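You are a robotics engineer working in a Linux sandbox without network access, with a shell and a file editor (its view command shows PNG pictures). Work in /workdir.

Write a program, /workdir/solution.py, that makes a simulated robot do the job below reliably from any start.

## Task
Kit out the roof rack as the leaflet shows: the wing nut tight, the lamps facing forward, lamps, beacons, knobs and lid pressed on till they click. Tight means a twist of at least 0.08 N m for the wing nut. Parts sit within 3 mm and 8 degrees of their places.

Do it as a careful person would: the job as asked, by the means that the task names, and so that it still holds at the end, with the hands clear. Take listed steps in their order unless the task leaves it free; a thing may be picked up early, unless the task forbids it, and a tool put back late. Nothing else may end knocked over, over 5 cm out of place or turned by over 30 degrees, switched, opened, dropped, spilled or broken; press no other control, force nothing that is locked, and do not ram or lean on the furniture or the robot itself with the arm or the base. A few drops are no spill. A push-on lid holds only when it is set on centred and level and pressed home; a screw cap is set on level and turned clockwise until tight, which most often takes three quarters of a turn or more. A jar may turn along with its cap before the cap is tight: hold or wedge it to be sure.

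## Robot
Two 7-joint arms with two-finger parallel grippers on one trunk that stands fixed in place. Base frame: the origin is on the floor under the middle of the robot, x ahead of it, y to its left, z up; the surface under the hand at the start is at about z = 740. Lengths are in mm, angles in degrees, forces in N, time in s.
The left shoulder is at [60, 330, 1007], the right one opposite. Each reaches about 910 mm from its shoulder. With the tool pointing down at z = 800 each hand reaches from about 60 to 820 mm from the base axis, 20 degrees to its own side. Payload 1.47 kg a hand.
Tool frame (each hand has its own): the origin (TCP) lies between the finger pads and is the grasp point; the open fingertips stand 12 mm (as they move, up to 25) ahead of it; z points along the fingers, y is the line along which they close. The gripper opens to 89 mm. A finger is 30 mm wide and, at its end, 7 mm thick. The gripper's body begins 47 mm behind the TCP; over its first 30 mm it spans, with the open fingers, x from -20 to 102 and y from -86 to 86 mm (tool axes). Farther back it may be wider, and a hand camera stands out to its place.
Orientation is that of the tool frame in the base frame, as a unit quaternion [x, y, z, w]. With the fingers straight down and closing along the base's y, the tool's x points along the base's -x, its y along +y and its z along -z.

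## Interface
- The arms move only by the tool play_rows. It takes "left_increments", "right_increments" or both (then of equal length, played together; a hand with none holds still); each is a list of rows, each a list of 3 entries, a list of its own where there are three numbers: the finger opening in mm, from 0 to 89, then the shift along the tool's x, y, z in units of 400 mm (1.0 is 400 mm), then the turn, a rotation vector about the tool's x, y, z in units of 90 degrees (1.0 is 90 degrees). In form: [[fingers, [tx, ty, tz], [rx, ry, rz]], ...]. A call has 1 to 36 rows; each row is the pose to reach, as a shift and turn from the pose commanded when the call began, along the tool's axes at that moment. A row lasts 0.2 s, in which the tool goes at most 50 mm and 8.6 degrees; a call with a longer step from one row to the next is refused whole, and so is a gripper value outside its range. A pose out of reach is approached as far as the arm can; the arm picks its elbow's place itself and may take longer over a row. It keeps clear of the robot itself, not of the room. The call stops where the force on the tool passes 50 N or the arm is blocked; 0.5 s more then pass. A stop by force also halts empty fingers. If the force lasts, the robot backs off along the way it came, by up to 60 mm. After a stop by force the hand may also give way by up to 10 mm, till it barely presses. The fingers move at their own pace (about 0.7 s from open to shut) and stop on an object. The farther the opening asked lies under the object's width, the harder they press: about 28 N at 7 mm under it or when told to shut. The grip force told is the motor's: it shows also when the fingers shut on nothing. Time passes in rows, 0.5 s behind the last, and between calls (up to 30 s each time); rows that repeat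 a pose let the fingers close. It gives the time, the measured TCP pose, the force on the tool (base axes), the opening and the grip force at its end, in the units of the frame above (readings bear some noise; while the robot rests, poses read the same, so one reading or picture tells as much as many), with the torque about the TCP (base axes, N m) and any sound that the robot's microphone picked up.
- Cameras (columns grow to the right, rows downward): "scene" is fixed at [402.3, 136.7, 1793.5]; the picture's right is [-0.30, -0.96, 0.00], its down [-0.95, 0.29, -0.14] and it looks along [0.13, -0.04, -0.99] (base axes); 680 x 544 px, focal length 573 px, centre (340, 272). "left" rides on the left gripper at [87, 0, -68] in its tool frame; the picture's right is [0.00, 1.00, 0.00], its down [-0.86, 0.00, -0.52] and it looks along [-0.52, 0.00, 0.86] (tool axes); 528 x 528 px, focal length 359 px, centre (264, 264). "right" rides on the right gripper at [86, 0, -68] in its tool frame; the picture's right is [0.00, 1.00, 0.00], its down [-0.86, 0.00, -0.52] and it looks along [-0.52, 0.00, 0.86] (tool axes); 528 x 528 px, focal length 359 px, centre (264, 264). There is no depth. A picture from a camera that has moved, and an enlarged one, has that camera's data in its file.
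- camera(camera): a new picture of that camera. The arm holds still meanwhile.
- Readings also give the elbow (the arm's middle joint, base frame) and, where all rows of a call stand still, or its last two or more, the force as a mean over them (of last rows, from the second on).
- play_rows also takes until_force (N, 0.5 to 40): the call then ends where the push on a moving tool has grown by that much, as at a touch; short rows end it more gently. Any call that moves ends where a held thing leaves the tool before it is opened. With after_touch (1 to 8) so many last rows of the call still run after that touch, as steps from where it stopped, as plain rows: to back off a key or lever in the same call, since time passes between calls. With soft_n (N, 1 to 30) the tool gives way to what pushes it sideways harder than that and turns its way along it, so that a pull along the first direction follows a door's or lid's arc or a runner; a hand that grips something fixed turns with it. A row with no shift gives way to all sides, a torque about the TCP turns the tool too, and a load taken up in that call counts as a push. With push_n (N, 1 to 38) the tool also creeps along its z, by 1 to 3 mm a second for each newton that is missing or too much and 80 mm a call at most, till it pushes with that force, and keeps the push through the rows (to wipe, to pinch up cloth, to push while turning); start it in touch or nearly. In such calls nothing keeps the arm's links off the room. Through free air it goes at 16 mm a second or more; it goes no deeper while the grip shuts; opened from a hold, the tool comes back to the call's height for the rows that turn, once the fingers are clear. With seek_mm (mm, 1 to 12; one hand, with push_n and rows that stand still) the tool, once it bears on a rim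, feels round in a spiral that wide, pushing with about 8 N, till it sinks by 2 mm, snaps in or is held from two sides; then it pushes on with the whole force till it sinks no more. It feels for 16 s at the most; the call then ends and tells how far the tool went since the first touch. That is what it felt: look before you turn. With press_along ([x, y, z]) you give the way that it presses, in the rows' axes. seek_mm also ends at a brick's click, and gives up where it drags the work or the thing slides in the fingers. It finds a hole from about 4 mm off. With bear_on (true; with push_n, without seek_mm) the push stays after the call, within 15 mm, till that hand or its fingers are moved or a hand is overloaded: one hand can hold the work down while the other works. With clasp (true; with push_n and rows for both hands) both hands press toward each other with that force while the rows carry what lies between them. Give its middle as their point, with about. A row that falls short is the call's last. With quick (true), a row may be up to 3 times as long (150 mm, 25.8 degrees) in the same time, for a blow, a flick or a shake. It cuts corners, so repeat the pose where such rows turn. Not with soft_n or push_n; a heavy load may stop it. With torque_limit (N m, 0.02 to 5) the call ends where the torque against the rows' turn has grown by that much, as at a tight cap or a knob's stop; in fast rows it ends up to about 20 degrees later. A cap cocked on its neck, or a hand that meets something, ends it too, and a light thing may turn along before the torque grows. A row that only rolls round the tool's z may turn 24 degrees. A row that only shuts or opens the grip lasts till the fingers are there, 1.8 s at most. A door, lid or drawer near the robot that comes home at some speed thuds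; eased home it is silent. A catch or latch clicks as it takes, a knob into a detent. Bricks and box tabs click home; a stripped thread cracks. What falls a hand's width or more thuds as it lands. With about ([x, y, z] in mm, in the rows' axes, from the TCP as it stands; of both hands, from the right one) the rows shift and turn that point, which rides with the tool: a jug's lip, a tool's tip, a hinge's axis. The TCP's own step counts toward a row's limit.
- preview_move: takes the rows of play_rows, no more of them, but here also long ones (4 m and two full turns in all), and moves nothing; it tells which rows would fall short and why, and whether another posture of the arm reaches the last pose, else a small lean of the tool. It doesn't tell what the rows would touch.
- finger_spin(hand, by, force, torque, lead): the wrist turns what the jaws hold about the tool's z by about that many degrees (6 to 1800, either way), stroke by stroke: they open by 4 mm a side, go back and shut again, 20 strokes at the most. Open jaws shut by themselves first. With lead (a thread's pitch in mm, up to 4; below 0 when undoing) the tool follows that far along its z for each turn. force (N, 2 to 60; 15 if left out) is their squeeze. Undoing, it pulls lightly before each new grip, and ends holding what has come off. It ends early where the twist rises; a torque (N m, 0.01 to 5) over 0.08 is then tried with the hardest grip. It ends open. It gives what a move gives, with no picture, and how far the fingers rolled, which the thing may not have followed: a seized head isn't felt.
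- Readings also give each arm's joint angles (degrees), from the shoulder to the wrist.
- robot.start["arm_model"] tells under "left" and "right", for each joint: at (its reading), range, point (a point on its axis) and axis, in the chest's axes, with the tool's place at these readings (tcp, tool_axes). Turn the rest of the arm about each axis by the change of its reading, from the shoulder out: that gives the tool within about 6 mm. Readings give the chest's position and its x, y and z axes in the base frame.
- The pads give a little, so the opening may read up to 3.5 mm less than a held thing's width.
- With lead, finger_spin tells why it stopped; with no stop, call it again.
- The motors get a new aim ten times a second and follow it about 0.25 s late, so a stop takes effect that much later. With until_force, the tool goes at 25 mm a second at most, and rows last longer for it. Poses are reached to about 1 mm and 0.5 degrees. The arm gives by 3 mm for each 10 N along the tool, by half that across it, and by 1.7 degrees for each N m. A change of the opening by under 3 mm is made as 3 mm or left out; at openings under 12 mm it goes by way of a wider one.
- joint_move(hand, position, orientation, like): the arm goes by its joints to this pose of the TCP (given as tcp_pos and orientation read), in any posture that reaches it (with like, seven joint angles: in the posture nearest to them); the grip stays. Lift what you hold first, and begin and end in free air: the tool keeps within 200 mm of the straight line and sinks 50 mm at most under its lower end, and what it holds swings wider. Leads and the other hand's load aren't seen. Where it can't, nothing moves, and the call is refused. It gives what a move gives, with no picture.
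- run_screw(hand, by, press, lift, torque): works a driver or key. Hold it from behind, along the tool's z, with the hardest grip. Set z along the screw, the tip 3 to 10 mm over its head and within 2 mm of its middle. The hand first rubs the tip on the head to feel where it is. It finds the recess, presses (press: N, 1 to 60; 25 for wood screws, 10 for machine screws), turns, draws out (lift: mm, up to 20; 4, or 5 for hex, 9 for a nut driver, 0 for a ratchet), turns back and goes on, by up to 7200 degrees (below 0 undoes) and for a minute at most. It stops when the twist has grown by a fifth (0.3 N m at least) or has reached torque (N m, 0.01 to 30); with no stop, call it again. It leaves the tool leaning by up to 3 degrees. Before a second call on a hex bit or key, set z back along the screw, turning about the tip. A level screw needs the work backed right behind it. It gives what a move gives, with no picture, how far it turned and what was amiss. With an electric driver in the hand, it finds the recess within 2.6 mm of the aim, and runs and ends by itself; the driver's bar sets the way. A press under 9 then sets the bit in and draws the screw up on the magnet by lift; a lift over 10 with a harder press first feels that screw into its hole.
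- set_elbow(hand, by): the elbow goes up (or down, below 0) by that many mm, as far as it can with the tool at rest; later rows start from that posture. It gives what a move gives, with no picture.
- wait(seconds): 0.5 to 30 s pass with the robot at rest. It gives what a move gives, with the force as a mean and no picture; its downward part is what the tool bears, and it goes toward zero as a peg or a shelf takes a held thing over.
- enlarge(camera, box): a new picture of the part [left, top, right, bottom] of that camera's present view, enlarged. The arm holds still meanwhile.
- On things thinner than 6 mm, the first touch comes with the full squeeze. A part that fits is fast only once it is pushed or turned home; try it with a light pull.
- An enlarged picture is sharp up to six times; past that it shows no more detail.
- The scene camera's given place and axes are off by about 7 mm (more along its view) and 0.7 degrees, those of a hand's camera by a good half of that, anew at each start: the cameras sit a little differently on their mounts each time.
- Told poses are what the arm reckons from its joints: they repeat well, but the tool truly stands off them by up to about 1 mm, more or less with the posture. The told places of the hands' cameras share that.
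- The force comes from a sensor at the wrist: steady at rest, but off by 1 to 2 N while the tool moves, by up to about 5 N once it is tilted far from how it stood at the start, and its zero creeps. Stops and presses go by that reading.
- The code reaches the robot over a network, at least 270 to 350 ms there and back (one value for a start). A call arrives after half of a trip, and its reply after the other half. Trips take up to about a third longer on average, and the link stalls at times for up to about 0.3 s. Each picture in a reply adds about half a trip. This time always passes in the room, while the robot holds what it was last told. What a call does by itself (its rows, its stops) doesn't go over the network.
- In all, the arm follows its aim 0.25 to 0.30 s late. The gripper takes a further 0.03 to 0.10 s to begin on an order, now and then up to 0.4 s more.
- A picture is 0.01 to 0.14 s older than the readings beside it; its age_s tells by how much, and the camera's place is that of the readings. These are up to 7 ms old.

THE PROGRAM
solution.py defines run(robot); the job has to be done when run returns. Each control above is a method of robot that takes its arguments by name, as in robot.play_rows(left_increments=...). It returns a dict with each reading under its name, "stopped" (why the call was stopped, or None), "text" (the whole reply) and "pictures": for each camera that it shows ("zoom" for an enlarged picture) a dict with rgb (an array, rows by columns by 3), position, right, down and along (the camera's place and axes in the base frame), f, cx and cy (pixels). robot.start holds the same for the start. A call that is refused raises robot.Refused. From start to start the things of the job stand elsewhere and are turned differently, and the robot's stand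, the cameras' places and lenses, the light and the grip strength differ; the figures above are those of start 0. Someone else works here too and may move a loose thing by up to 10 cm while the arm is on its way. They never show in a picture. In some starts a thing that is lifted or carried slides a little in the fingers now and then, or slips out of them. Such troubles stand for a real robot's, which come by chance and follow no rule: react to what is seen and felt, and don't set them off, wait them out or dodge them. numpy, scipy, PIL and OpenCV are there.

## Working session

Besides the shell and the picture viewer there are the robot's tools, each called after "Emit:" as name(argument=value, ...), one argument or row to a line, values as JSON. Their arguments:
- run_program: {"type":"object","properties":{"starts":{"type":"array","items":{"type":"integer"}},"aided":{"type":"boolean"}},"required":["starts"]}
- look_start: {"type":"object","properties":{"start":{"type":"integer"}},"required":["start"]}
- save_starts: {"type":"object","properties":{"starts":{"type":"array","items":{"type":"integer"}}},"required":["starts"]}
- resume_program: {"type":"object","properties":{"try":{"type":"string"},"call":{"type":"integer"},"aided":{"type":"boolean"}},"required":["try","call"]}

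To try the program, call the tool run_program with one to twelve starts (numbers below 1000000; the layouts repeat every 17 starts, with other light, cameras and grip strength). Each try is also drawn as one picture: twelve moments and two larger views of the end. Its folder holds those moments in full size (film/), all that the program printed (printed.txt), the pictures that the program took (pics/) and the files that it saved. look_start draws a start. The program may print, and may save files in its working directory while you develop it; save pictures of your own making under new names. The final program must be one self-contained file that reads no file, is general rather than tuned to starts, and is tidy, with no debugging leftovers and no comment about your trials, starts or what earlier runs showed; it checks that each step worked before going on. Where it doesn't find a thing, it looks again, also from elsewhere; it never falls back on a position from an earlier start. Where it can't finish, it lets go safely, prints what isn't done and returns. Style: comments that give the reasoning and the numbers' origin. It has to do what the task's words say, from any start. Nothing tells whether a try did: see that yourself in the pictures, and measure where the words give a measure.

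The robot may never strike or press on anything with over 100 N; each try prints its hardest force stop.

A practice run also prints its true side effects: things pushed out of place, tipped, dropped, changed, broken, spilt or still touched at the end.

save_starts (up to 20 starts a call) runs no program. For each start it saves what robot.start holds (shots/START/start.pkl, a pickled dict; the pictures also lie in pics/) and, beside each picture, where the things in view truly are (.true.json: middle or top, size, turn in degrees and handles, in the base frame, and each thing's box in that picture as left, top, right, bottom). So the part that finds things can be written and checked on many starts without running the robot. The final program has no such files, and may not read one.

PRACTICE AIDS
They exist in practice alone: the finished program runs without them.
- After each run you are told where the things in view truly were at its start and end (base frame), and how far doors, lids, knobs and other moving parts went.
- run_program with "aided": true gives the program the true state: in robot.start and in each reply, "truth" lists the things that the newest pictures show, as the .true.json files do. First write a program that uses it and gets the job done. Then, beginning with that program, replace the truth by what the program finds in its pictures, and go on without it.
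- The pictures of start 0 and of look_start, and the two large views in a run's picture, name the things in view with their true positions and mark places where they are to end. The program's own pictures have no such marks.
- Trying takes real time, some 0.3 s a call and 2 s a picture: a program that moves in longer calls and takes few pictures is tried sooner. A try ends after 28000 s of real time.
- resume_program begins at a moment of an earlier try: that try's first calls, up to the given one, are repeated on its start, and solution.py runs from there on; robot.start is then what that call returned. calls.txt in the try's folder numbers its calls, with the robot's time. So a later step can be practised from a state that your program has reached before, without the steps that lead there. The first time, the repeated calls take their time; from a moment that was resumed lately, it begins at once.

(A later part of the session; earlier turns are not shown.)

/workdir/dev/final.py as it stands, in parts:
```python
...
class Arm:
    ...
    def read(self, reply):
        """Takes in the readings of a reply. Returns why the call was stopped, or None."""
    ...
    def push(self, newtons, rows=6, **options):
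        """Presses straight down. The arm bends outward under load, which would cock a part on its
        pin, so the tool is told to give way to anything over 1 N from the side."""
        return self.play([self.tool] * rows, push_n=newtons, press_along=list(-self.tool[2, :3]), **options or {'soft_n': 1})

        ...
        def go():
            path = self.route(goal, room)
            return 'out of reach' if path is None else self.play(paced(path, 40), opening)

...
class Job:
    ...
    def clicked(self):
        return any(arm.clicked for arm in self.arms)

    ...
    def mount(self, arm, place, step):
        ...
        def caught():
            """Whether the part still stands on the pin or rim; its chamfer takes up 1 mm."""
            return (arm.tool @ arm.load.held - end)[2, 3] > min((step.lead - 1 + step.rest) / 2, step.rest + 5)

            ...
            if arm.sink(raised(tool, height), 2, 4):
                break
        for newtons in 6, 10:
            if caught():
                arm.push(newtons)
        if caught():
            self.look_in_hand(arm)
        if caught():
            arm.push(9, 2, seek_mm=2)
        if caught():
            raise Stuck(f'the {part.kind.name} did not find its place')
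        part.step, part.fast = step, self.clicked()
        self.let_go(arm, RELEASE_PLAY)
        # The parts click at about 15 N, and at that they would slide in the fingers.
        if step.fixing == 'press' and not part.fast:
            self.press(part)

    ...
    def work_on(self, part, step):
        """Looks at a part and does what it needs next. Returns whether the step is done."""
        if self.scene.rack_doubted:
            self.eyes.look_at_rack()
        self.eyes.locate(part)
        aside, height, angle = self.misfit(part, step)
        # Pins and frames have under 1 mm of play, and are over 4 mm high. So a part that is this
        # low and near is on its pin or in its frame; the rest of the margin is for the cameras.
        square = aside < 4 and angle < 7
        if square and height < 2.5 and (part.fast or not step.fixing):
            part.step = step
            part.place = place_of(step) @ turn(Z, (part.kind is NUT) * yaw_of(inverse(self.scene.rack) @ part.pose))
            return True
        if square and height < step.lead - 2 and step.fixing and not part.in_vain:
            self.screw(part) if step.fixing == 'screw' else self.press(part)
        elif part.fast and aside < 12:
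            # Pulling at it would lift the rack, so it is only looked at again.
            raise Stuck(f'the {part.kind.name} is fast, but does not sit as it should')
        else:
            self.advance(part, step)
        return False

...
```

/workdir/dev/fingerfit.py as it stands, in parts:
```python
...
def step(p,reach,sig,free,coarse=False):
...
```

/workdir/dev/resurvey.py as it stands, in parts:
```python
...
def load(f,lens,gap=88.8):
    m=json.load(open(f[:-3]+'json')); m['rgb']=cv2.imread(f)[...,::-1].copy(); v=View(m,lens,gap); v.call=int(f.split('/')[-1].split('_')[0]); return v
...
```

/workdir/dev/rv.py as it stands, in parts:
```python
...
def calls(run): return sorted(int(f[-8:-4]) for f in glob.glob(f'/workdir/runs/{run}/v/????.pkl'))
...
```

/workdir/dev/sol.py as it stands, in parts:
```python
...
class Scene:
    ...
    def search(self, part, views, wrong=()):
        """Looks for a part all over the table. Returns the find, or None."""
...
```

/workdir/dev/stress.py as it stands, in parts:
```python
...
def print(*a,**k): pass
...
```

```bash
cd /workdir; ls runs | cut -d_ -f1 | uniq -c | awk '$1>1' | tr '\n' ';'
```

```text
      2 005;      2 007;      9 008;      8 009;      4 012;      4 017;      4 019;      4 022;      4 023;      4 028;      4 035;      4 036;      4 037;      4 041;      4 042;      4 043;      4 044;
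```

```bash
cd /workdir; for f in $(grep -l "since the first touch" runs/0[2-4]*/log.txt); do echo == $f; grep -A40 "it sank and bears" $f | grep -E "first touch|high|mounted|pressed|home\?|TROUBLE|look " | cut -c1-200 | head -9; done; grep -h "high \[" runs/03[4-9]*/log.txt runs/04*/log.txt | wc -l; python - <<'E'
import re,glob,numpy as np
# sideways offset from the aim at the moment of release, by kind
out={}
for f in glob.glob('/workdir/runs/03[0-9]*/log.txt')+glob.glob('/workdir/runs/04*/log.txt'):
    last=None
    for l in open(f):
        m=re.search(r' high \[([^\]]*)\]',l)
        if m: last=np.array(m.group(1).split(),float)
        m=re.search(r' mounted (.*) (True|False)',l)
        if m and last is not None: out.setdefault(m.group(1),[]).append(round(float(np.hypot(*last[:2])),1))
for k,v in out.items(): print(k,len(v),sorted(v)[-8:])
E
```

```text
== runs/022_start3/log.txt
#394 t894 r1518    . l [685.5  33.8 811. ] tilt [ 0.1 -0.6] gap 15.6 19.9 F [0.  0.7 3.1] M [-0.01, 0.0, 0.02] stopped in row 2 (left hand): it sank and bears again, or is held from two sides the left
#394 t894 r1518 high [ 2.15  1.99 -1.27 -0.72 -0.6   0.51]
#395 t896 r1525 high [ 2.64  1.58 -1.96 -1.14 -0.85  0.52]
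#395 t896 r1525 mounted beacon False
#403 t911 r1551 look beacon [400, 403] [686.1   33.68 795.03] tilt 0.0 yaw 31 c0.99 e0.82  ('beacon', [1.1, 0.7, -1.0], 0, -106.0)
#403 t911 r1551 home? beacon [ 0.88  2.15  1.35 -0.   -0.    3.11]
#408 t931 r1589 pressed True [-1.18  1.02 -0.85]
#415 t944 r1610 look beacon [412, 415] [686.04  33.95 793.82] tilt 0.0 yaw -0 c0.98 e0.81  ('beacon', [1.0, 0.9, -0.2], 0, -107.0)
#415 t944 r1610 home? beacon [ 0.64  2.12  0.15 -0.   -0.    2.01]
== runs/023_start125/log.txt
#784 t1726 r3455/261    . l [446.4  10.2 821.5] tilt [0.9 0.2] gap 15.5 21.2 F [-0.1  0.   2.7] M [0.04, 0.02, 0.0] stopped in row 2 (left hand): it sank and bears again, or is held from two sides the
#784 t1726 r3455/261 high [-0.47  2.54  4.23 -3.85 -1.04  0.02]
#784 t1726 r3455/261 TROUBLE the lamp did not find its place
#795 t1751 r3506/263 look lamp [793, 795] [600.57 108.89 764.52] tilt 0.0 yaw 149 c0.98 e0.80  ('model cooler', [56.6, 115.9, -17.5], 0, -112.0)
#795 t1751 r3506/263 home? lamp [106.35 150.67 -33.89  -0.    -0.   170.53]
#807 t1778 r3559/264 high [ 0.58  0.09  2.01 -0.03  0.15 -0.3 ]
#807 t1778 r3559/264 high [ 0.58  0.09  2.01 -0.03  0.15 -0.3 ]
#807 t1778 r3559/264 high [ 0.58  0.09  2.01 -0.03  0.15 -0.3 ]
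#807 t1778 r3559/264 high [ 0.58  0.09  2.01 -0.03  0.15 -0.3 ]
== runs/028_start123/log.txt
#564 t1282 r1526/161    . r [785.  -95.5 816.2] tilt [19.5  5.7] gap 15.9 19.6 F [1.2 0.1 1. ] M [0.03, 0.1, 0.03] stopped in row 2 (right hand): it sank and bears again, or is held from two sides the
#564 t1282 r1526/161 high [ 0.3   3.    0.92 -0.32  0.14  0.34]
#564 t1282 r1526/161 mounted beacon True
#572 t1296 r1542/162 look beacon [569, 572] [781.75 -96.07 794.01] tilt 0.0 yaw -165 c0.96 e0.82  ('beacon', [0.8, 0.9, 0.0], 0, 178.0)
#572 t1296 r1542/162 home? beacon [ 1.31 -2.49  0.7  -0.   -0.   -0.2 ]
#578 t1307 r1553/164 look beacon [575, 578] [781.68 -96.14 793.9 ] tilt 0.0 yaw 2 c0.96 e0.82  ('beacon', [0.7, 0.9, -0.1], 0, 178.0)
#578 t1307 r1553/164 home? beacon [ 0.61 -3.14  0.6  -0.   -0.    1.31]
#590 t1329 r1598/167 high [-0.73  0.35  0.68  0.21  0.13  0.03]
#590 t1329 r1598/167 high [-0.73  0.35  0.68  0.21  0.13  0.03]
== runs/035_start128/log.txt
#454 t978 r1407/117    . r [ 685.6 -104.4  813.2] tilt [0.1 0.4] gap 16.0 20.5 F [0.6 0.  0.7] M [0.0, -0.02, 0.02] stopped in row 2 (right hand): it sank and bears again, or is held from two sides th
#454 t978 r1407/117 high [ 0.08  1.6  -0.04 -0.43  0.34  0.3 ]
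#454 t978 r1407/117 mounted beacon True
#466 t1001 r1446/121 look beacon [464, 466] [ 679.81 -101.31  793.52] tilt 0.0 yaw -4 c0.99 e0.79  ('beacon', [-0.2, -0.3, -0.5], 0, -102.0)
#466 t1001 r1446/121 home? beacon [ 0.14 -0.2   0.26  0.    0.   -2.6 ]
#471 t1011 r1467/123 look cooler [469, 471] [ 603.49 -210.88  761.68] tilt 0.0 yaw 52 c0.84 e0.92  ('model cooler', [-0.5, 0.1, -0.3], 0, 52.0)
#471 t1011 r1467/123 home? cooler [-221.02  -75.64  -21.07    0.     -0.    -37.01]
#483 t1032 r1512/124 high [ 0.09 -0.3  -0.64 -0.04  0.17  0.01]
#483 t1032 r1512/124 high [ 0.09 -0.3  -0.64 -0.04  0.17  0.01]
== runs/036_start130/log.txt
== runs/037_start134/log.txt
#407 t932 r1400/93    . l [681.   40.1 814.6] tilt [0.1 0.1] gap 16.0 21.5 F [0.3 0.3 1.2] M [0.0, 0.01, -0.01] stopped in row 2 (left hand): it sank and bears again, or is held from two sides the lef
#407 t932 r1400/93 high [-2.89  0.73  0.22 -0.15  0.31 -0.18]
#407 t932 r1400/93 mounted beacon False
#415 t947 r1433/94 pressed True 0 [-0.63  0.11 -0.03] 0.0
#427 t970 r1472/96 look beacon [424, 427] [681.89  40.6  793.83] tilt 0.0 yaw 1 c0.98 e0.80  
#427 t970 r1472/96 home? beacon [ 0.14  0.44  0.6   0.   -0.    0.49]
#432 t981 r1488/97 look beacon [430, 432] [401.22 265.56 755.96] tilt 91.9 yaw 132 c0.93 e0.88  
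#432 t981 r1488/97 home? beacon [-269.96  367.47  -25.91   44.16  -80.63   -2.  ]
== runs/045_start161/log.txt
#512 t1136 r1650/124    . l [736.5  94.  814.8] tilt [ 0.6 -0.7] gap 16.0 21.6 F [-0.4  0.3  1.7] M [-0.03, -0.01, 0.0] stopped in row 2 (left hand): it sank and bears again, or is held from two sides
#512 t1136 r1650/124 high [-4.6   0.51  1.59  0.88 -1.29 -0.37]
#512 t1136 r1650/124 mounted beacon False
#517 t1146 r1659/124 pressed False 0 [-0.45 -0.05 -6.53] 0.0
#528 t1169 r1685/127 look beacon [525, 528] [731.5   90.89 782.12] tilt 132.3 yaw -96 c0.09 e0.39  ('spare wheel', [60.5, 42.9, -1.9], 0, -68.0)
#538 t1191 r1709/131 look beacon [535, 538] [785.17 174.4  749.7 ] tilt 92.3 yaw 127 c0.95 e0.88  ('beacon', [0.2, -0.6, 1.7], 93, -70.0)
#538 t1191 r1709/131 home? beacon [ 64.16  88.87 -32.59  28.17 -87.88   4.29]
1235
wheel 13 [0.4, 0.5, 0.6, 0.6, 0.7, 1.1, 1.9, 2.2]
wing nut 13 [0.4, 0.4, 0.5, 0.5, 0.5, 0.6, 0.6, 0.8]
sand ladder 25 [0.8, 0.9, 0.9, 0.9, 1.0, 1.0, 1.0, 1.2]
knob 26 [0.6, 0.6, 0.6, 0.7, 0.8, 0.8, 0.9, 0.9]
beacon 27 [1.0, 1.2, 1.3, 1.6, 1.9, 2.0, 3.0, 4.6]
cooler 13 [0.3, 0.3, 0.4, 0.4, 0.4, 0.5, 0.7, 0.7]
lid 13 [0.7, 0.8, 0.9, 0.9, 1.0, 1.0, 1.2, 1.3]
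extinguisher 13 [0.8, 0.8, 0.9, 1.0, 1.1, 1.2, 1.2, 1.3]
gas bottle 13 [0.5, 0.6, 0.7, 0.8, 0.9, 1.5, 1.5, 1.7]
red can 14 [0.5, 0.6, 0.6, 0.7, 0.7, 0.8, 0.8, 0.9]
green can 13 [0.3, 0.4, 0.4, 0.5, 0.6, 0.8, 0.8, 1.1]
blue can 13 [0.4, 0.4, 0.4, 0.5, 0.5, 0.5, 0.6, 0.8]
lamp 52 [0.8, 0.8, 0.8, 0.9, 0.9, 1.0, 1.1, 1.2]
```

```bash
cd /workdir; export OMP_NUM_THREADS=1 OPENBLAS_NUM_THREADS=1; python - <<'E'
p='src/i_job.py'; s=open(p).read()
a="""            arm.push(9, 2, seek_mm=2)
        if caught():
            raise Stuck"""
b="""            arm.push(9, 2, seek_mm=2)
        # The aim is good to 2 mm and the search adds 2. A part that has sunk farther aside than that
        # hangs beside its pin, and would fall if it were let go.
        astray = np.linalg.norm((arm.tool @ arm.load.held - end)[:2, 3]) > 4 and not self.clicked()
        if caught() or astray:
            raise Stuck"""
assert s.count(a)==1; s=s.replace(a,b)
a="""        square = aside < 4 and angle < 7
        if square and height < 2.5 and (part.fast or not step.fixing):
"""
b="""        # A push fit is vouched for by its click, so its height need not be seen as finely.
        square, low = aside < 4 and angle < 7, height < (4 if step.fixing == 'press' else 2.5)
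        if square and low and (part.fast or not step.fixing):
"""
assert s.count(a)==1; s=s.replace(a,b)
open(p,'w').write(s)
E
./build.sh; diff dev/final_042.py dev/final.py; python dev/lint.py; cp dev/final.py solution.py; cp dev/final.py dev/final_046.py; python -c "import solution; print('ok')"; rm -rf __pycache__
```

```text
2037c2037,2040
<         if caught():
---
>         # The aim is good to 2 mm and the search adds 2. A part that has sunk farther aside than that
>         # hangs beside its pin, and would fall if it were let go.
>         astray = np.linalg.norm((arm.tool @ arm.load.held - end)[:2, 3]) > 4 and not self.clicked()
>         if caught() or astray:
2204,2205c2207,2209
<         square = aside < 4 and angle < 7
<         if square and height < 2.5 and (part.fast or not step.fixing):
---
>         # A push fit is vouched for by its click, so its height need not be seen as finely.
>         square, low = aside < 4 and angle < 7, height < (4 if step.fixing == 'press' else 2.5)
>         if square and low and (part.fast or not step.fixing):
unused lathe at
unused lathe n
unused depth points
unused finger_poses gap
unused slab width
unused slab top
unused slab tip
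unused slab radius
unused jaw_pieces pivots
unused frame height
unused frame x
unused frame y
unused frame a
unused frame b
unused block length
unused block width
unused block foot
unused block top
unused lambda x
unused lambda x
unused place to_camera
undefined top self
unused cover back
unused others part
unused colours shade
unused colours blind
unused unclaimed height
unused unclaimed taken
unused search low
unused search high
unused genexpr .0
unused genexpr height
unused genexpr .0
unused genexpr .0
unused genexpr .0
unused genexpr .0
unused outline_matches place
unused outline_matches step
unused genexpr .0
unused genexpr .0
unused genexpr .0
unused headroom relief
unused genexpr .0
unused genexpr .0
unused genexpr .0
unused genexpr .0
unused genexpr .0
unused genexpr .0
unused resting corners
unused setting_down spots
unused setting_down later
unused pushers fingers
unused genexpr .0
unused genexpr .0
unused genexpr .0
unused genexpr .0
unused genexpr .0
unused genexpr .0
unused __init__ robot
unused sweep R
unused sweep away
unused sweep_table side
unused go_and_see distance
unused go_and_see away
unused feel_height rack
unused genexpr .0
unused genexpr .0
unused make_room spot
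unused genexpr .0
unused genexpr .0
unused do_all doubtful
unused genexpr .0
unused globals {'jerry_can'}
ok
```

Emit:
run_program(
  starts=[169,170,171,172],
)

```text
start 169: the program ran to its end; ended at 2240 s after 1020 calls; force stops 0; side effects: none; picture: runs/046_start169/film.png
truly, at the start (base frame, mm): model jerry can middle [480.0, -200.0, 772.0], turned -150.0 degrees; model jerry can middle [675.0, -178.0, 772.0], turned 24.0 degrees; model jerry can middle [395.0, -208.0, 772.0], turned 37.0 degrees; model cooler middle [621.0, -60.0, 762.0], turned -96.0 degrees; model gas bottle middle [703.0, -279.0, 754.0], turned -179.0 degrees; model fire extinguisher middle [751.0, -145.0, 763.0], turned -167.0 degrees; spare wheel middle [671.0, 327.0, 764.0], turned -81.0 degrees; sand ladder middle [497.0, 345.0, 762.0], turned -90.0 degrees; sand ladder middle [497.0, 283.0, 762.0], turned -90.0 degrees; cooler lid middle [595.0, -132.0, 755.0], turned 33.0 degrees; wing nut middle [698.0, -87.0, 755.0], turned 76.0 degrees; ladder knob middle [568.0, 243.0, 755.0], turned -8.0 degrees; ladder knob middle [403.0, 123.0, 755.0], turned -172.0 degrees; beacon middle [764.0, 305.0, 748.0], turned 5.0 degrees; beacon middle [692.0, 226.0, 757.0], turned 154.0 degrees; spot lamp middle [394.0, 247.0, 757.0], turned 121.0 degrees
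truly, at the end (base frame, mm): model jerry can middle [478.0, 120.0, 792.0], turned -90.0 degrees; model jerry can middle [478.0, 70.0, 792.0], turned -89.0 degrees; model jerry can middle [478.0, 20.0, 792.0], turned -90.0 degrees; model cooler middle [531.0, 112.0, 782.0], turned -90.0 degrees; model gas bottle middle [532.0, 53.0, 792.0], turned 156.0 degrees; model fire extinguisher middle [532.0, 12.0, 792.0], turned -90.0 degrees; spare wheel middle [621.0, 98.0, 784.0], turned -142.0 degrees; sand ladder middle [617.0, 19.0, 786.0], turned -90.0 degrees; sand ladder middle [617.0, 19.0, 780.0], turned -90.0 degrees; cooler lid middle [531.0, 112.0, 797.0], turned 90.0 degrees; wing nut middle [622.0, 98.0, 807.0], turned -180.0 degrees; ladder knob middle [581.0, 18.0, 796.0], turned -5.0 degrees; ladder knob middle [653.0, 19.0, 796.0], turned -151.0 degrees; beacon middle [682.0, 139.0, 794.0], turned 124.0 degrees; beacon middle [682.0, 3.0, 794.0], turned 105.0 degrees; spot lamp middle [436.0, 13.0, 799.0], turned -90.0 degrees
Trouble with the knob: the knob slipped out of the fingers.
Trouble with the lamp: the left arm did not get there: out of reach.
The rack is kitted out.

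start 170: the program crashed; ended at 1557 s after 735 calls; force stops 0; side effects: none; picture: runs/046_start170/film.png
truly, at the start (base frame, mm): model jerry can middle [422.0, -47.0, 763.0], turned 66.0 degrees; model jerry can middle [532.0, -260.0, 763.0], turned -6.0 degrees; model jerry can middle [589.0, -71.0, 772.0], turned 72.0 degrees; model cooler middle [736.0, 189.0, 762.0], turned -156.0 degrees; model gas bottle middle [688.0, -161.0, 772.0], turned 32.0 degrees; model fire extinguisher middle [786.0, 24.0, 763.0], turned -174.0 degrees; spare wheel middle [780.0, 351.0, 762.0], turned -158.0 degrees; sand ladder middle [547.0, 345.0, 762.0], turned -90.0 degrees; sand ladder middle [547.0, 283.0, 762.0], turned -90.0 degrees; cooler lid middle [698.0, -84.0, 755.0], turned -47.0 degrees; wing nut middle [463.0, 354.0, 755.0], turned 106.0 degrees; ladder knob middle [415.0, 66.0, 746.0], turned 115.0 degrees; ladder knob middle [499.0, 231.0, 755.0], turned 27.0 degrees; beacon middle [468.0, -67.0, 757.0], turned -149.0 degrees; beacon middle [453.0, 267.0, 757.0], turned -132.0 degrees; spot lamp middle [432.0, -100.0, 748.0], turned -164.0 degrees
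truly, at the end (base frame, mm): model jerry can middle [422.0, -47.0, 763.0], turned 66.0 degrees; model jerry can middle [532.0, -260.0, 763.0], turned -6.0 degrees; model jerry can middle [589.0, -71.0, 772.0], turned 72.0 degrees; model cooler middle [736.0, 189.0, 762.0], turned -156.0 degrees; model gas bottle middle [688.0, -161.0, 772.0], turned 32.0 degrees; model fire extinguisher middle [786.0, 24.0, 763.0], turned -174.0 degrees; spare wheel middle [672.0, 96.0, 784.0], turned -114.0 degrees; sand ladder middle [668.0, 17.0, 786.0], turned -90.0 degrees; sand ladder middle [667.0, 17.0, 780.0], turned 90.0 degrees; cooler lid middle [698.0, -84.0, 755.0], turned -47.0 degrees; wing nut middle [672.0, 96.0, 807.0], turned 179.0 degrees; ladder knob middle [703.0, 17.0, 796.0], turned -74.0 degrees; ladder knob middle [631.0, 18.0, 796.0], turned -59.0 degrees; beacon middle [793.0, 40.0, 748.0], turned -91.0 degrees; beacon middle [732.0, 137.0, 794.0], turned -68.0 degrees; spot lamp middle [432.0, -100.0, 748.0], turned -164.0 degrees
Trouble with the wheel: the wheel slipped out of the fingers.
Trouble with the wing nut: the wing nut slipped out of the fingers.
Trouble with the wing nut: the wing nut slipped out of the fingers.
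Trouble with the wing nut: the wing nut slipped out of the fingers.
Traceback (most recent call last):
  File "solution.py", line 2303, in run
    job.do_all()
    ~~~~~~~~~~^^
  File "solution.py", line 2290, in do_all
    self.do(step)
    ~~~~~~~^^^^^^
  File "solution.py", line 2248, in do
    part = loose[0]
           ~~~~~^^^
IndexError: list index out of range

start 171: the program ran to its end; ended at 2191 s after 973 calls; force stops 0; side effects: none; picture: runs/046_start171/film.png
truly, at the start (base frame, mm): model jerry can middle [782.0, -313.0, 763.0], turned -55.0 degrees; model jerry can middle [464.0, -203.0, 772.0], turned -13.0 degrees; model jerry can middle [497.0, -359.0, 763.0], turned -107.0 degrees; model cooler middle [666.0, -169.0, 762.0], turned 77.0 degrees; model gas bottle middle [406.0, -193.0, 772.0], turned 123.0 degrees; model fire extinguisher middle [710.0, -266.0, 772.0], turned -164.0 degrees; spare wheel middle [687.0, 303.0, 760.0], turned 112.0 degrees; sand ladder middle [497.0, 245.0, 762.0], turned -90.0 degrees; sand ladder middle [497.0, 183.0, 762.0], turned -90.0 degrees; cooler lid middle [532.0, -284.0, 755.0], turned 116.0 degrees; wing nut middle [379.0, 134.0, 746.0], turned -82.0 degrees; ladder knob middle [717.0, 61.0, 755.0], turned 82.0 degrees; ladder knob middle [452.0, 123.0, 755.0], turned 68.0 degrees; beacon middle [411.0, 182.0, 757.0], turned 112.0 degrees; beacon middle [416.0, 144.0, 757.0], turned -85.0 degrees; spot lamp middle [400.0, -257.0, 757.0], turned -133.0 degrees
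truly, at the end (base frame, mm): model jerry can middle [478.0, 21.0, 792.0], turned -90.0 degrees; model jerry can middle [478.0, -29.0, 792.0], turned -90.0 degrees; model jerry can middle [478.0, -79.0, 792.0], turned -89.0 degrees; model cooler middle [531.0, 13.0, 782.0], turned 90.0 degrees; model gas bottle middle [532.0, -48.0, 792.0], turned 76.0 degrees; model fire extinguisher middle [532.0, -87.0, 792.0], turned -88.0 degrees; spare wheel middle [622.0, -1.0, 784.0], turned -115.0 degrees; sand ladder middle [617.0, -80.0, 780.0], turned -90.0 degrees; sand ladder middle [617.0, -80.0, 786.0], turned -90.0 degrees; cooler lid middle [531.0, 13.0, 797.0], turned 90.0 degrees; wing nut middle [622.0, -2.0, 807.0], turned 0.0 degrees; ladder knob middle [581.0, -81.0, 796.0], turned -17.0 degrees; ladder knob middle [653.0, -81.0, 796.0], turned 129.0 degrees; beacon middle [682.0, -97.0, 794.0], turned -28.0 degrees; beacon middle [681.0, 39.0, 794.0], turned -149.0 degrees; spot lamp middle [436.0, -49.0, 799.0], turned -90.0 degrees
Trouble with the beacon: the beacon is no longer where it was.
The rack is kitted out.

start 172: the program ran to its end; ended at 2070 s after 956 calls; force stops 0; side effects: none; picture: runs/046_start172/film.png
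truly, at the start (base frame, mm): model jerry can middle [744.0, -146.0, 763.0], turned -5.0 degrees; model jerry can middle [463.0, -296.0, 772.0], turned 149.0 degrees; model jerry can middle [535.0, -290.0, 772.0], turned 158.0 degrees; model cooler middle [598.0, -228.0, 762.0], turned 81.0 degrees; model gas bottle middle [718.0, -203.0, 772.0], turned -154.0 degrees; model fire extinguisher middle [474.0, -144.0, 772.0], turned 113.0 degrees; spare wheel middle [718.0, 284.0, 762.0], turned -13.0 degrees; sand ladder middle [497.0, 245.0, 762.0], turned -90.0 degrees; sand ladder middle [497.0, 183.0, 762.0], turned -90.0 degrees; cooler lid middle [380.0, -261.0, 751.0], turned 78.0 degrees; wing nut middle [607.0, 111.0, 755.0], turned -76.0 degrees; ladder knob middle [721.0, 91.0, 755.0], turned -149.0 degrees; ladder knob middle [363.0, 127.0, 746.0], turned 89.0 degrees; beacon middle [473.0, 89.0, 757.0], turned 19.0 degrees; beacon middle [695.0, 157.0, 757.0], turned -162.0 degrees; spot lamp middle [619.0, -159.0, 757.0], turned -152.0 degrees
truly, at the end (base frame, mm): model jerry can middle [476.0, 22.0, 792.0], turned -90.0 degrees; model jerry can middle [477.0, -28.0, 792.0], turned -90.0 degrees; model jerry can middle [476.0, -79.0, 792.0], turned -90.0 degrees; model cooler middle [531.0, 13.0, 782.0], turned 90.0 degrees; model gas bottle middle [531.0, -47.0, 792.0], turned 133.0 degrees; model fire extinguisher middle [530.0, -87.0, 792.0], turned -90.0 degrees; spare wheel middle [621.0, -2.0, 784.0], turned -58.0 degrees; sand ladder middle [615.0, -82.0, 780.0], turned -90.0 degrees; sand ladder middle [615.0, -81.0, 786.0], turned -90.0 degrees; cooler lid middle [532.0, 12.0, 798.0], turned -90.0 degrees; wing nut middle [621.0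, -2.0, 807.0], turned 0.0 degrees; ladder knob middle [579.0, -81.0, 796.0], turned 149.0 degrees; ladder knob middle [651.0, -81.0, 796.0], turned -91.0 degrees; beacon middle [680.0, -97.0, 794.0], turned 140.0 degrees; beacon middle [681.0, 39.0, 794.0], turned 101.0 degrees; spot lamp middle [435.0, 28.0, 799.0], turned -90.0 degrees
The rack is kitted out.
```

```bash
cd /workdir; export OMP_NUM_THREADS=1 OPENBLAS_NUM_THREADS=1; python - <<'E'
L=[l.split() for l in open('runs/046_start170/calls.txt')]
t=0;out=[]
for l in L:
    n,tt,name=int(l[0]),float(l[1]),l[3]
    out.append(f"{n}{ {'play_rows':'p','camera':'C','enlarge':'E','joint_move':'JM'}.get(name,name)}{tt-t:.1f}"+(' '.join(l[4:]))); t=tt
out=out[520:]
for i in range(0,len(out),20): print(' '.join(out[i:i+20]))
E
cat dev/strip.py; ls runs/046_start170/pics | tail -3; python dev/strip.py 046_start170 570 740 260 s170
```

```text
521p2.1 522p2.0 523p2.0 524p1.4 525p2.9 526E0.3 527p6.1 528p1.0 529E0.2 530p3.9 531C0.3 532E0.7 533p4.0 534E0.3 535p3.9 536C0.3 537E0.6 538p5.0 539E0.3 540p11.3
541p5.3 542E0.3 543p2.8 544p1.6 545p1.3 546p1.4 547p8.2 548E0.2 549p2.3 550p2.6 551p1.2 552p1.4 553p2.9 554C0.3 555E0.6 556p6.0 557p1.0 558E0.3 559p8.1 560p4.2
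561E0.2 562p3.0 563p1.8 564p1.2 565p1.4 566p4.5 567E0.3 568p1.9 569p2.7 570p1.2 571p1.4 572p3.2 573C0.3 574E0.6 575p4.1 576E0.2 577p7.1 578E0.3 579p2.0 580p1.7
581p1.2 582p1.4 583p5.5 584E0.3 585C0.5 586p2.0 587p1.4 588p2.2 589p1.3 590p1.4 591p1.8 592p2.4 593p1.7 594p2.0 595p2.0 596p2.0 597p2.2 598p3.7 599E0.3 600p5.8
601p1.0 602E0.3 603p3.2 604C0.3 605E0.7 606p5.8 607p1.1 608E0.3 609p3.4 610C0.3 611E0.6 612p4.0 613E0.3 614p8.1 615E0.3 616p2.3 617p1.8 618p1.2 619p1.5 620p4.9
621E0.3 622p2.6 623p3.0 624p1.2 625p1.7 626p3.2 627C0.3 628E0.6 629p4.0 630E0.2 631p7.3 632E0.2 633p2.1 634p2.0 635p1.2 636p1.7 637p3.3 638E0.3 639C0.5 640p1.7
641p1.4 642p1.8 643p2.0 644p2.1 645E0.2 646p2.0 647p1.6 648p2.9 649p1.4 650p1.9 651p2.0 652p2.0 653p2.1 654p2.0 655p2.0 656p1.5 657p1.4 658p2.2 659p1.7 660p3.5
661E0.3 662p5.8 663p1.0 664E0.3 665p3.1 666C0.3 667E0.7 668p6.0 669p1.0 670E0.3 671p2.5 672C0.2 673p5.7 674C0.3 675p3.3 676C0.3 677E0.6 678p7.0 679E0.3 680p13.2
681C0.3 682E0.5 683p5.0 684E0.3 685p9.6 686p2.4 687E0.3 688p2.1 689p1.8 690p1.2 691p1.5 692p3.5 693E0.3 694p1.8 695p2.9 696p1.3 697p1.6 698p3.3 699C0.4 700E0.6
701p4.0 702E0.3 703p6.9 704E0.3 705p2.3 706p2.0 707p1.2 708p1.6 709p5.3 710E0.3 711C0.5 712p1.7 713p1.4 714p1.9 715p2.1 716p1.2 717p1.6 718p1.7 719p1.4 720p1.9
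721p2.1 722p2.0 723p2.0 724p1.4 725p3.9 726E0.2 727p5.9 728p1.0 729E0.3 730p3.1 731C0.2 732E0.7 733p5.9 734p1.0 735E0.3
import cv2,numpy as np,glob,sys
run,lo,hi=sys.argv[1],int(sys.argv[2]),int(sys.argv[3]); S=int(sys.argv[4]) if len(sys.argv)>4 else 170
n=lambda f:int(f.split('/')[-1].split('_')[0])
fs=[f for f in sorted(glob.glob(f'/workdir/runs/{run}/pics/*.png'),key=n) if lo<=n(f)<=hi]; ims=[]; C=1900//S
for f in fs:
    im=cv2.resize((255*(cv2.imread(f)/255.)**.7).astype('u1'),(S,S),interpolation=cv2.INTER_AREA); cv2.putText(im,str(n(f)),(4,16),0,.55,(255,255,0),2); ims.append(im)
while len(ims)%C: ims.append(ims[0]*0)
cv2.imwrite('/workdir/view/'+(sys.argv[5] if len(sys.argv)>5 else 'a')+'.png',np.vstack([np.hstack(ims[i:i+C]) for i in range(0,len(ims),C)]))
791_zoom.png
794_zoom.json
794_zoom.png
```

View /workdir/view/s170.png

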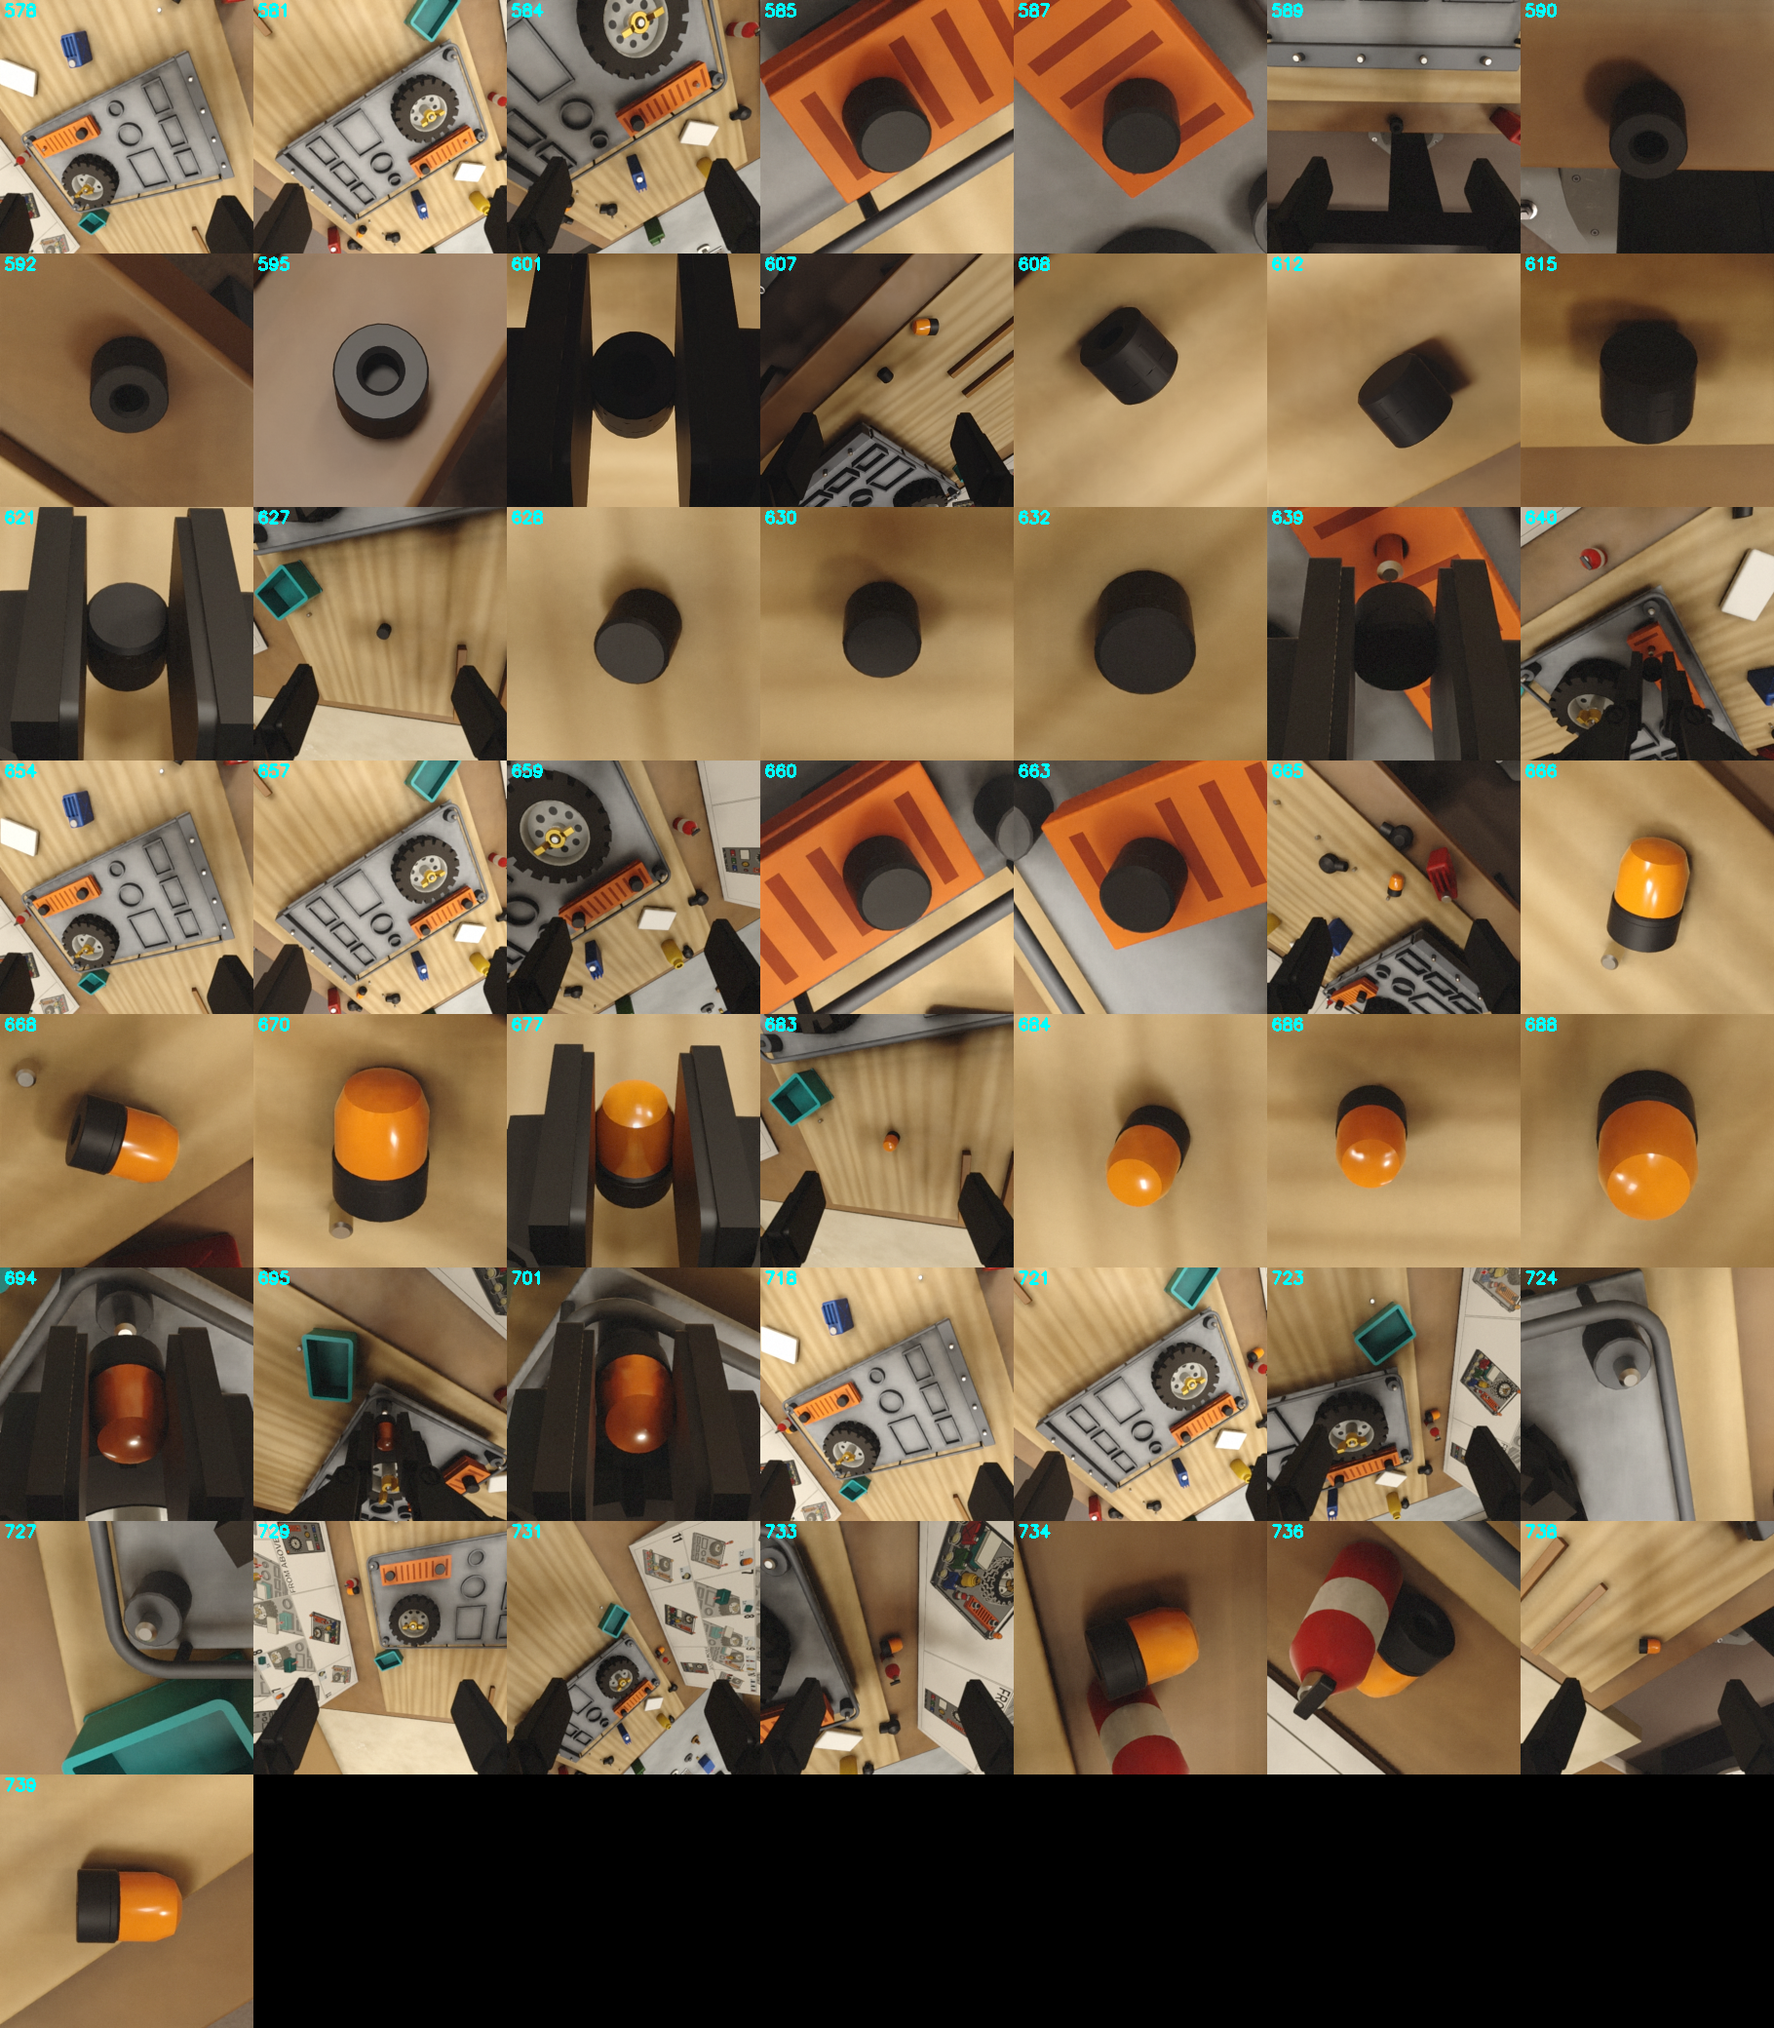

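```bash
cd /workdir; export OMP_NUM_THREADS=1 OPENBLAS_NUM_THREADS=1; python - <<'E'
import json,cv2,numpy as np,glob
d='runs/046_start170/pics/'
ims=[]
for n in (694,695,701,769,770):
    for f in glob.glob(d+f'{n}_*.json'):
        j=json.load(open(f)); print(n,j)
        im=cv2.imread(f[:-4]+'png'); im=(255*(im/255.)**.6).astype('u1'); im=cv2.resize(im,(620,620),interpolation=cv2.INTER_CUBIC); cv2.putText(im,str(n),(4,20),0,.7,(255,255,0),2); ims.append(im)
while len(ims)%3: ims.append(ims[0]*0)
cv2.imwrite('view/a.png',np.vstack([np.hstack(ims[i:i+3]) for i in range(0,len(ims),3)]))
E
grep -n -A32 "def in_hand" src/e_finder.py; grep -n -B1 -A6 "^BEACON" src/b_models.py
```

```text
694 {'position': [808.2, 181.5, 899.5], 'right': [0.4996, -0.8662, 0.0001], 'down': [-0.7409, -0.4273, 0.5181], 'along': [-0.4488, -0.259, -0.8553], 'f': 1254.0, 'cx': 227.3, 'cy': -3.5, 'age_s': 0.033}
695 {'position': [808.6, 180.7, 899.8], 'right': [0.4933, -0.8699, 0.0001], 'down': [-0.744, -0.4218, 0.5182], 'along': [-0.4507, -0.2558, -0.8552], 'f': 358.6, 'cx': 264.0, 'cy': 264.0, 'age_s': 0.036}
701 {'position': [809.7, 181.3, 887.6], 'right': [0.4935, -0.8698, 0.0083], 'down': [-0.7501, -0.4206, 0.5104], 'along': [-0.4404, -0.2581, -0.8599], 'f': 1254.0, 'cx': 227.3, 'cy': -10.5, 'age_s': 0.034}
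769 {'position': [793.6, 76.0, 901.3], 'right': [-0.7117, -0.7025, -0.0019], 'down': [-0.6043, 0.6107, 0.5118], 'along': [-0.3584, 0.3653, -0.8591], 'f': 358.6, 'cx': 264.0, 'cy': 264.0, 'age_s': 0.052}
200:    def in_hand(self, tool, held, was_down):
201-        """Corrects the pose of a held part, which can slide and turn only along the pads. One picture
202-        shows a slide only across its line of sight, so a part is taken to slide downward: as the
203-        hand stands now, or as it stood when it took the part (was_down, in the tool's frame)."""
204-        def tried(way, slide, twist, spread):
205-            way = unit(way * [1, 0, 1])
206-            T = tool @ shift(slide * way) @ about(moved(held, self.kind.shape.middle), turn(Y, twist)) @ held
207-            axes = tool[:3, :3] @ np.array([np.cross(Y, way), Y, way]).T
208-            return self.refine(T, [0.7, 0.3, spread, 0.5, 2 * spread, 0.5], (2.2, 1, 0.6), axes, loose=0.01)
209-
210-        def merit(find):
211-            # The hand's own shade hides colours, so a poor colour does not count against a pose.
212-            return find.edges + 0.25 * max(find.colour, 0)
213-
214-        down = -tool[2, :3]
215-        found = tried(down, 0, 0, 1)
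216-        if found.edges < 0.8:
217-            ways = [down] + [was_down] * int(angle_between(down, was_down) > 20)
218-            slid = max((tried(way, slide, 0, 2.5) for way in ways for slide in (-6, -3, 3, 6, 9, 12, 15, 19)), key=merit)
219-            note('  slid?', found[1:3], slid[1:3])  # DEV
220-            if merit(slid) > merit(found) + 0.1:
221-                found = slid
222-        return found
171-            rock=25, rolls=True, outlines=[(circle(3.6, 0), -Z)])
172:BEACON = Kind('beacon', [('orange', lathe([(7.5, 9), (7.5, 17), (6, 21), (2.5, 22)])), ('black', lathe([(8, 0), (8, 9)]))],
173-              0, [Z, X], [Hold(Y, 15.5, NIL, NIL, (1, 17)), Hold(Z, 22, (-2, 2), (-2, 2), (11, 11), False)],
174-              rock=18, rolls=True)
175-COOLER = Kind('cooler', [('teal', np.vstack([rounded(54, 36, 4, z) for z in (1, 26)]))],
176-              2, [Z, -Z, X, Y], [Hold(Y, 36, (-22, 22), NIL, (3, 26)), Hold(X, 54, NIL, (-13, 13), (3, 26))], rock=15,
177-              outlines=[(rounded(47.8, 29.8, 0.3, 26), Z)])
178-LID = Kind('lid', [('white', block(54.9, 37.1, 4, 11.3, 1.3, 4)), ('white', box((-23.5, 23.5), (-14.5, 14.5), (0, 4)))],
```

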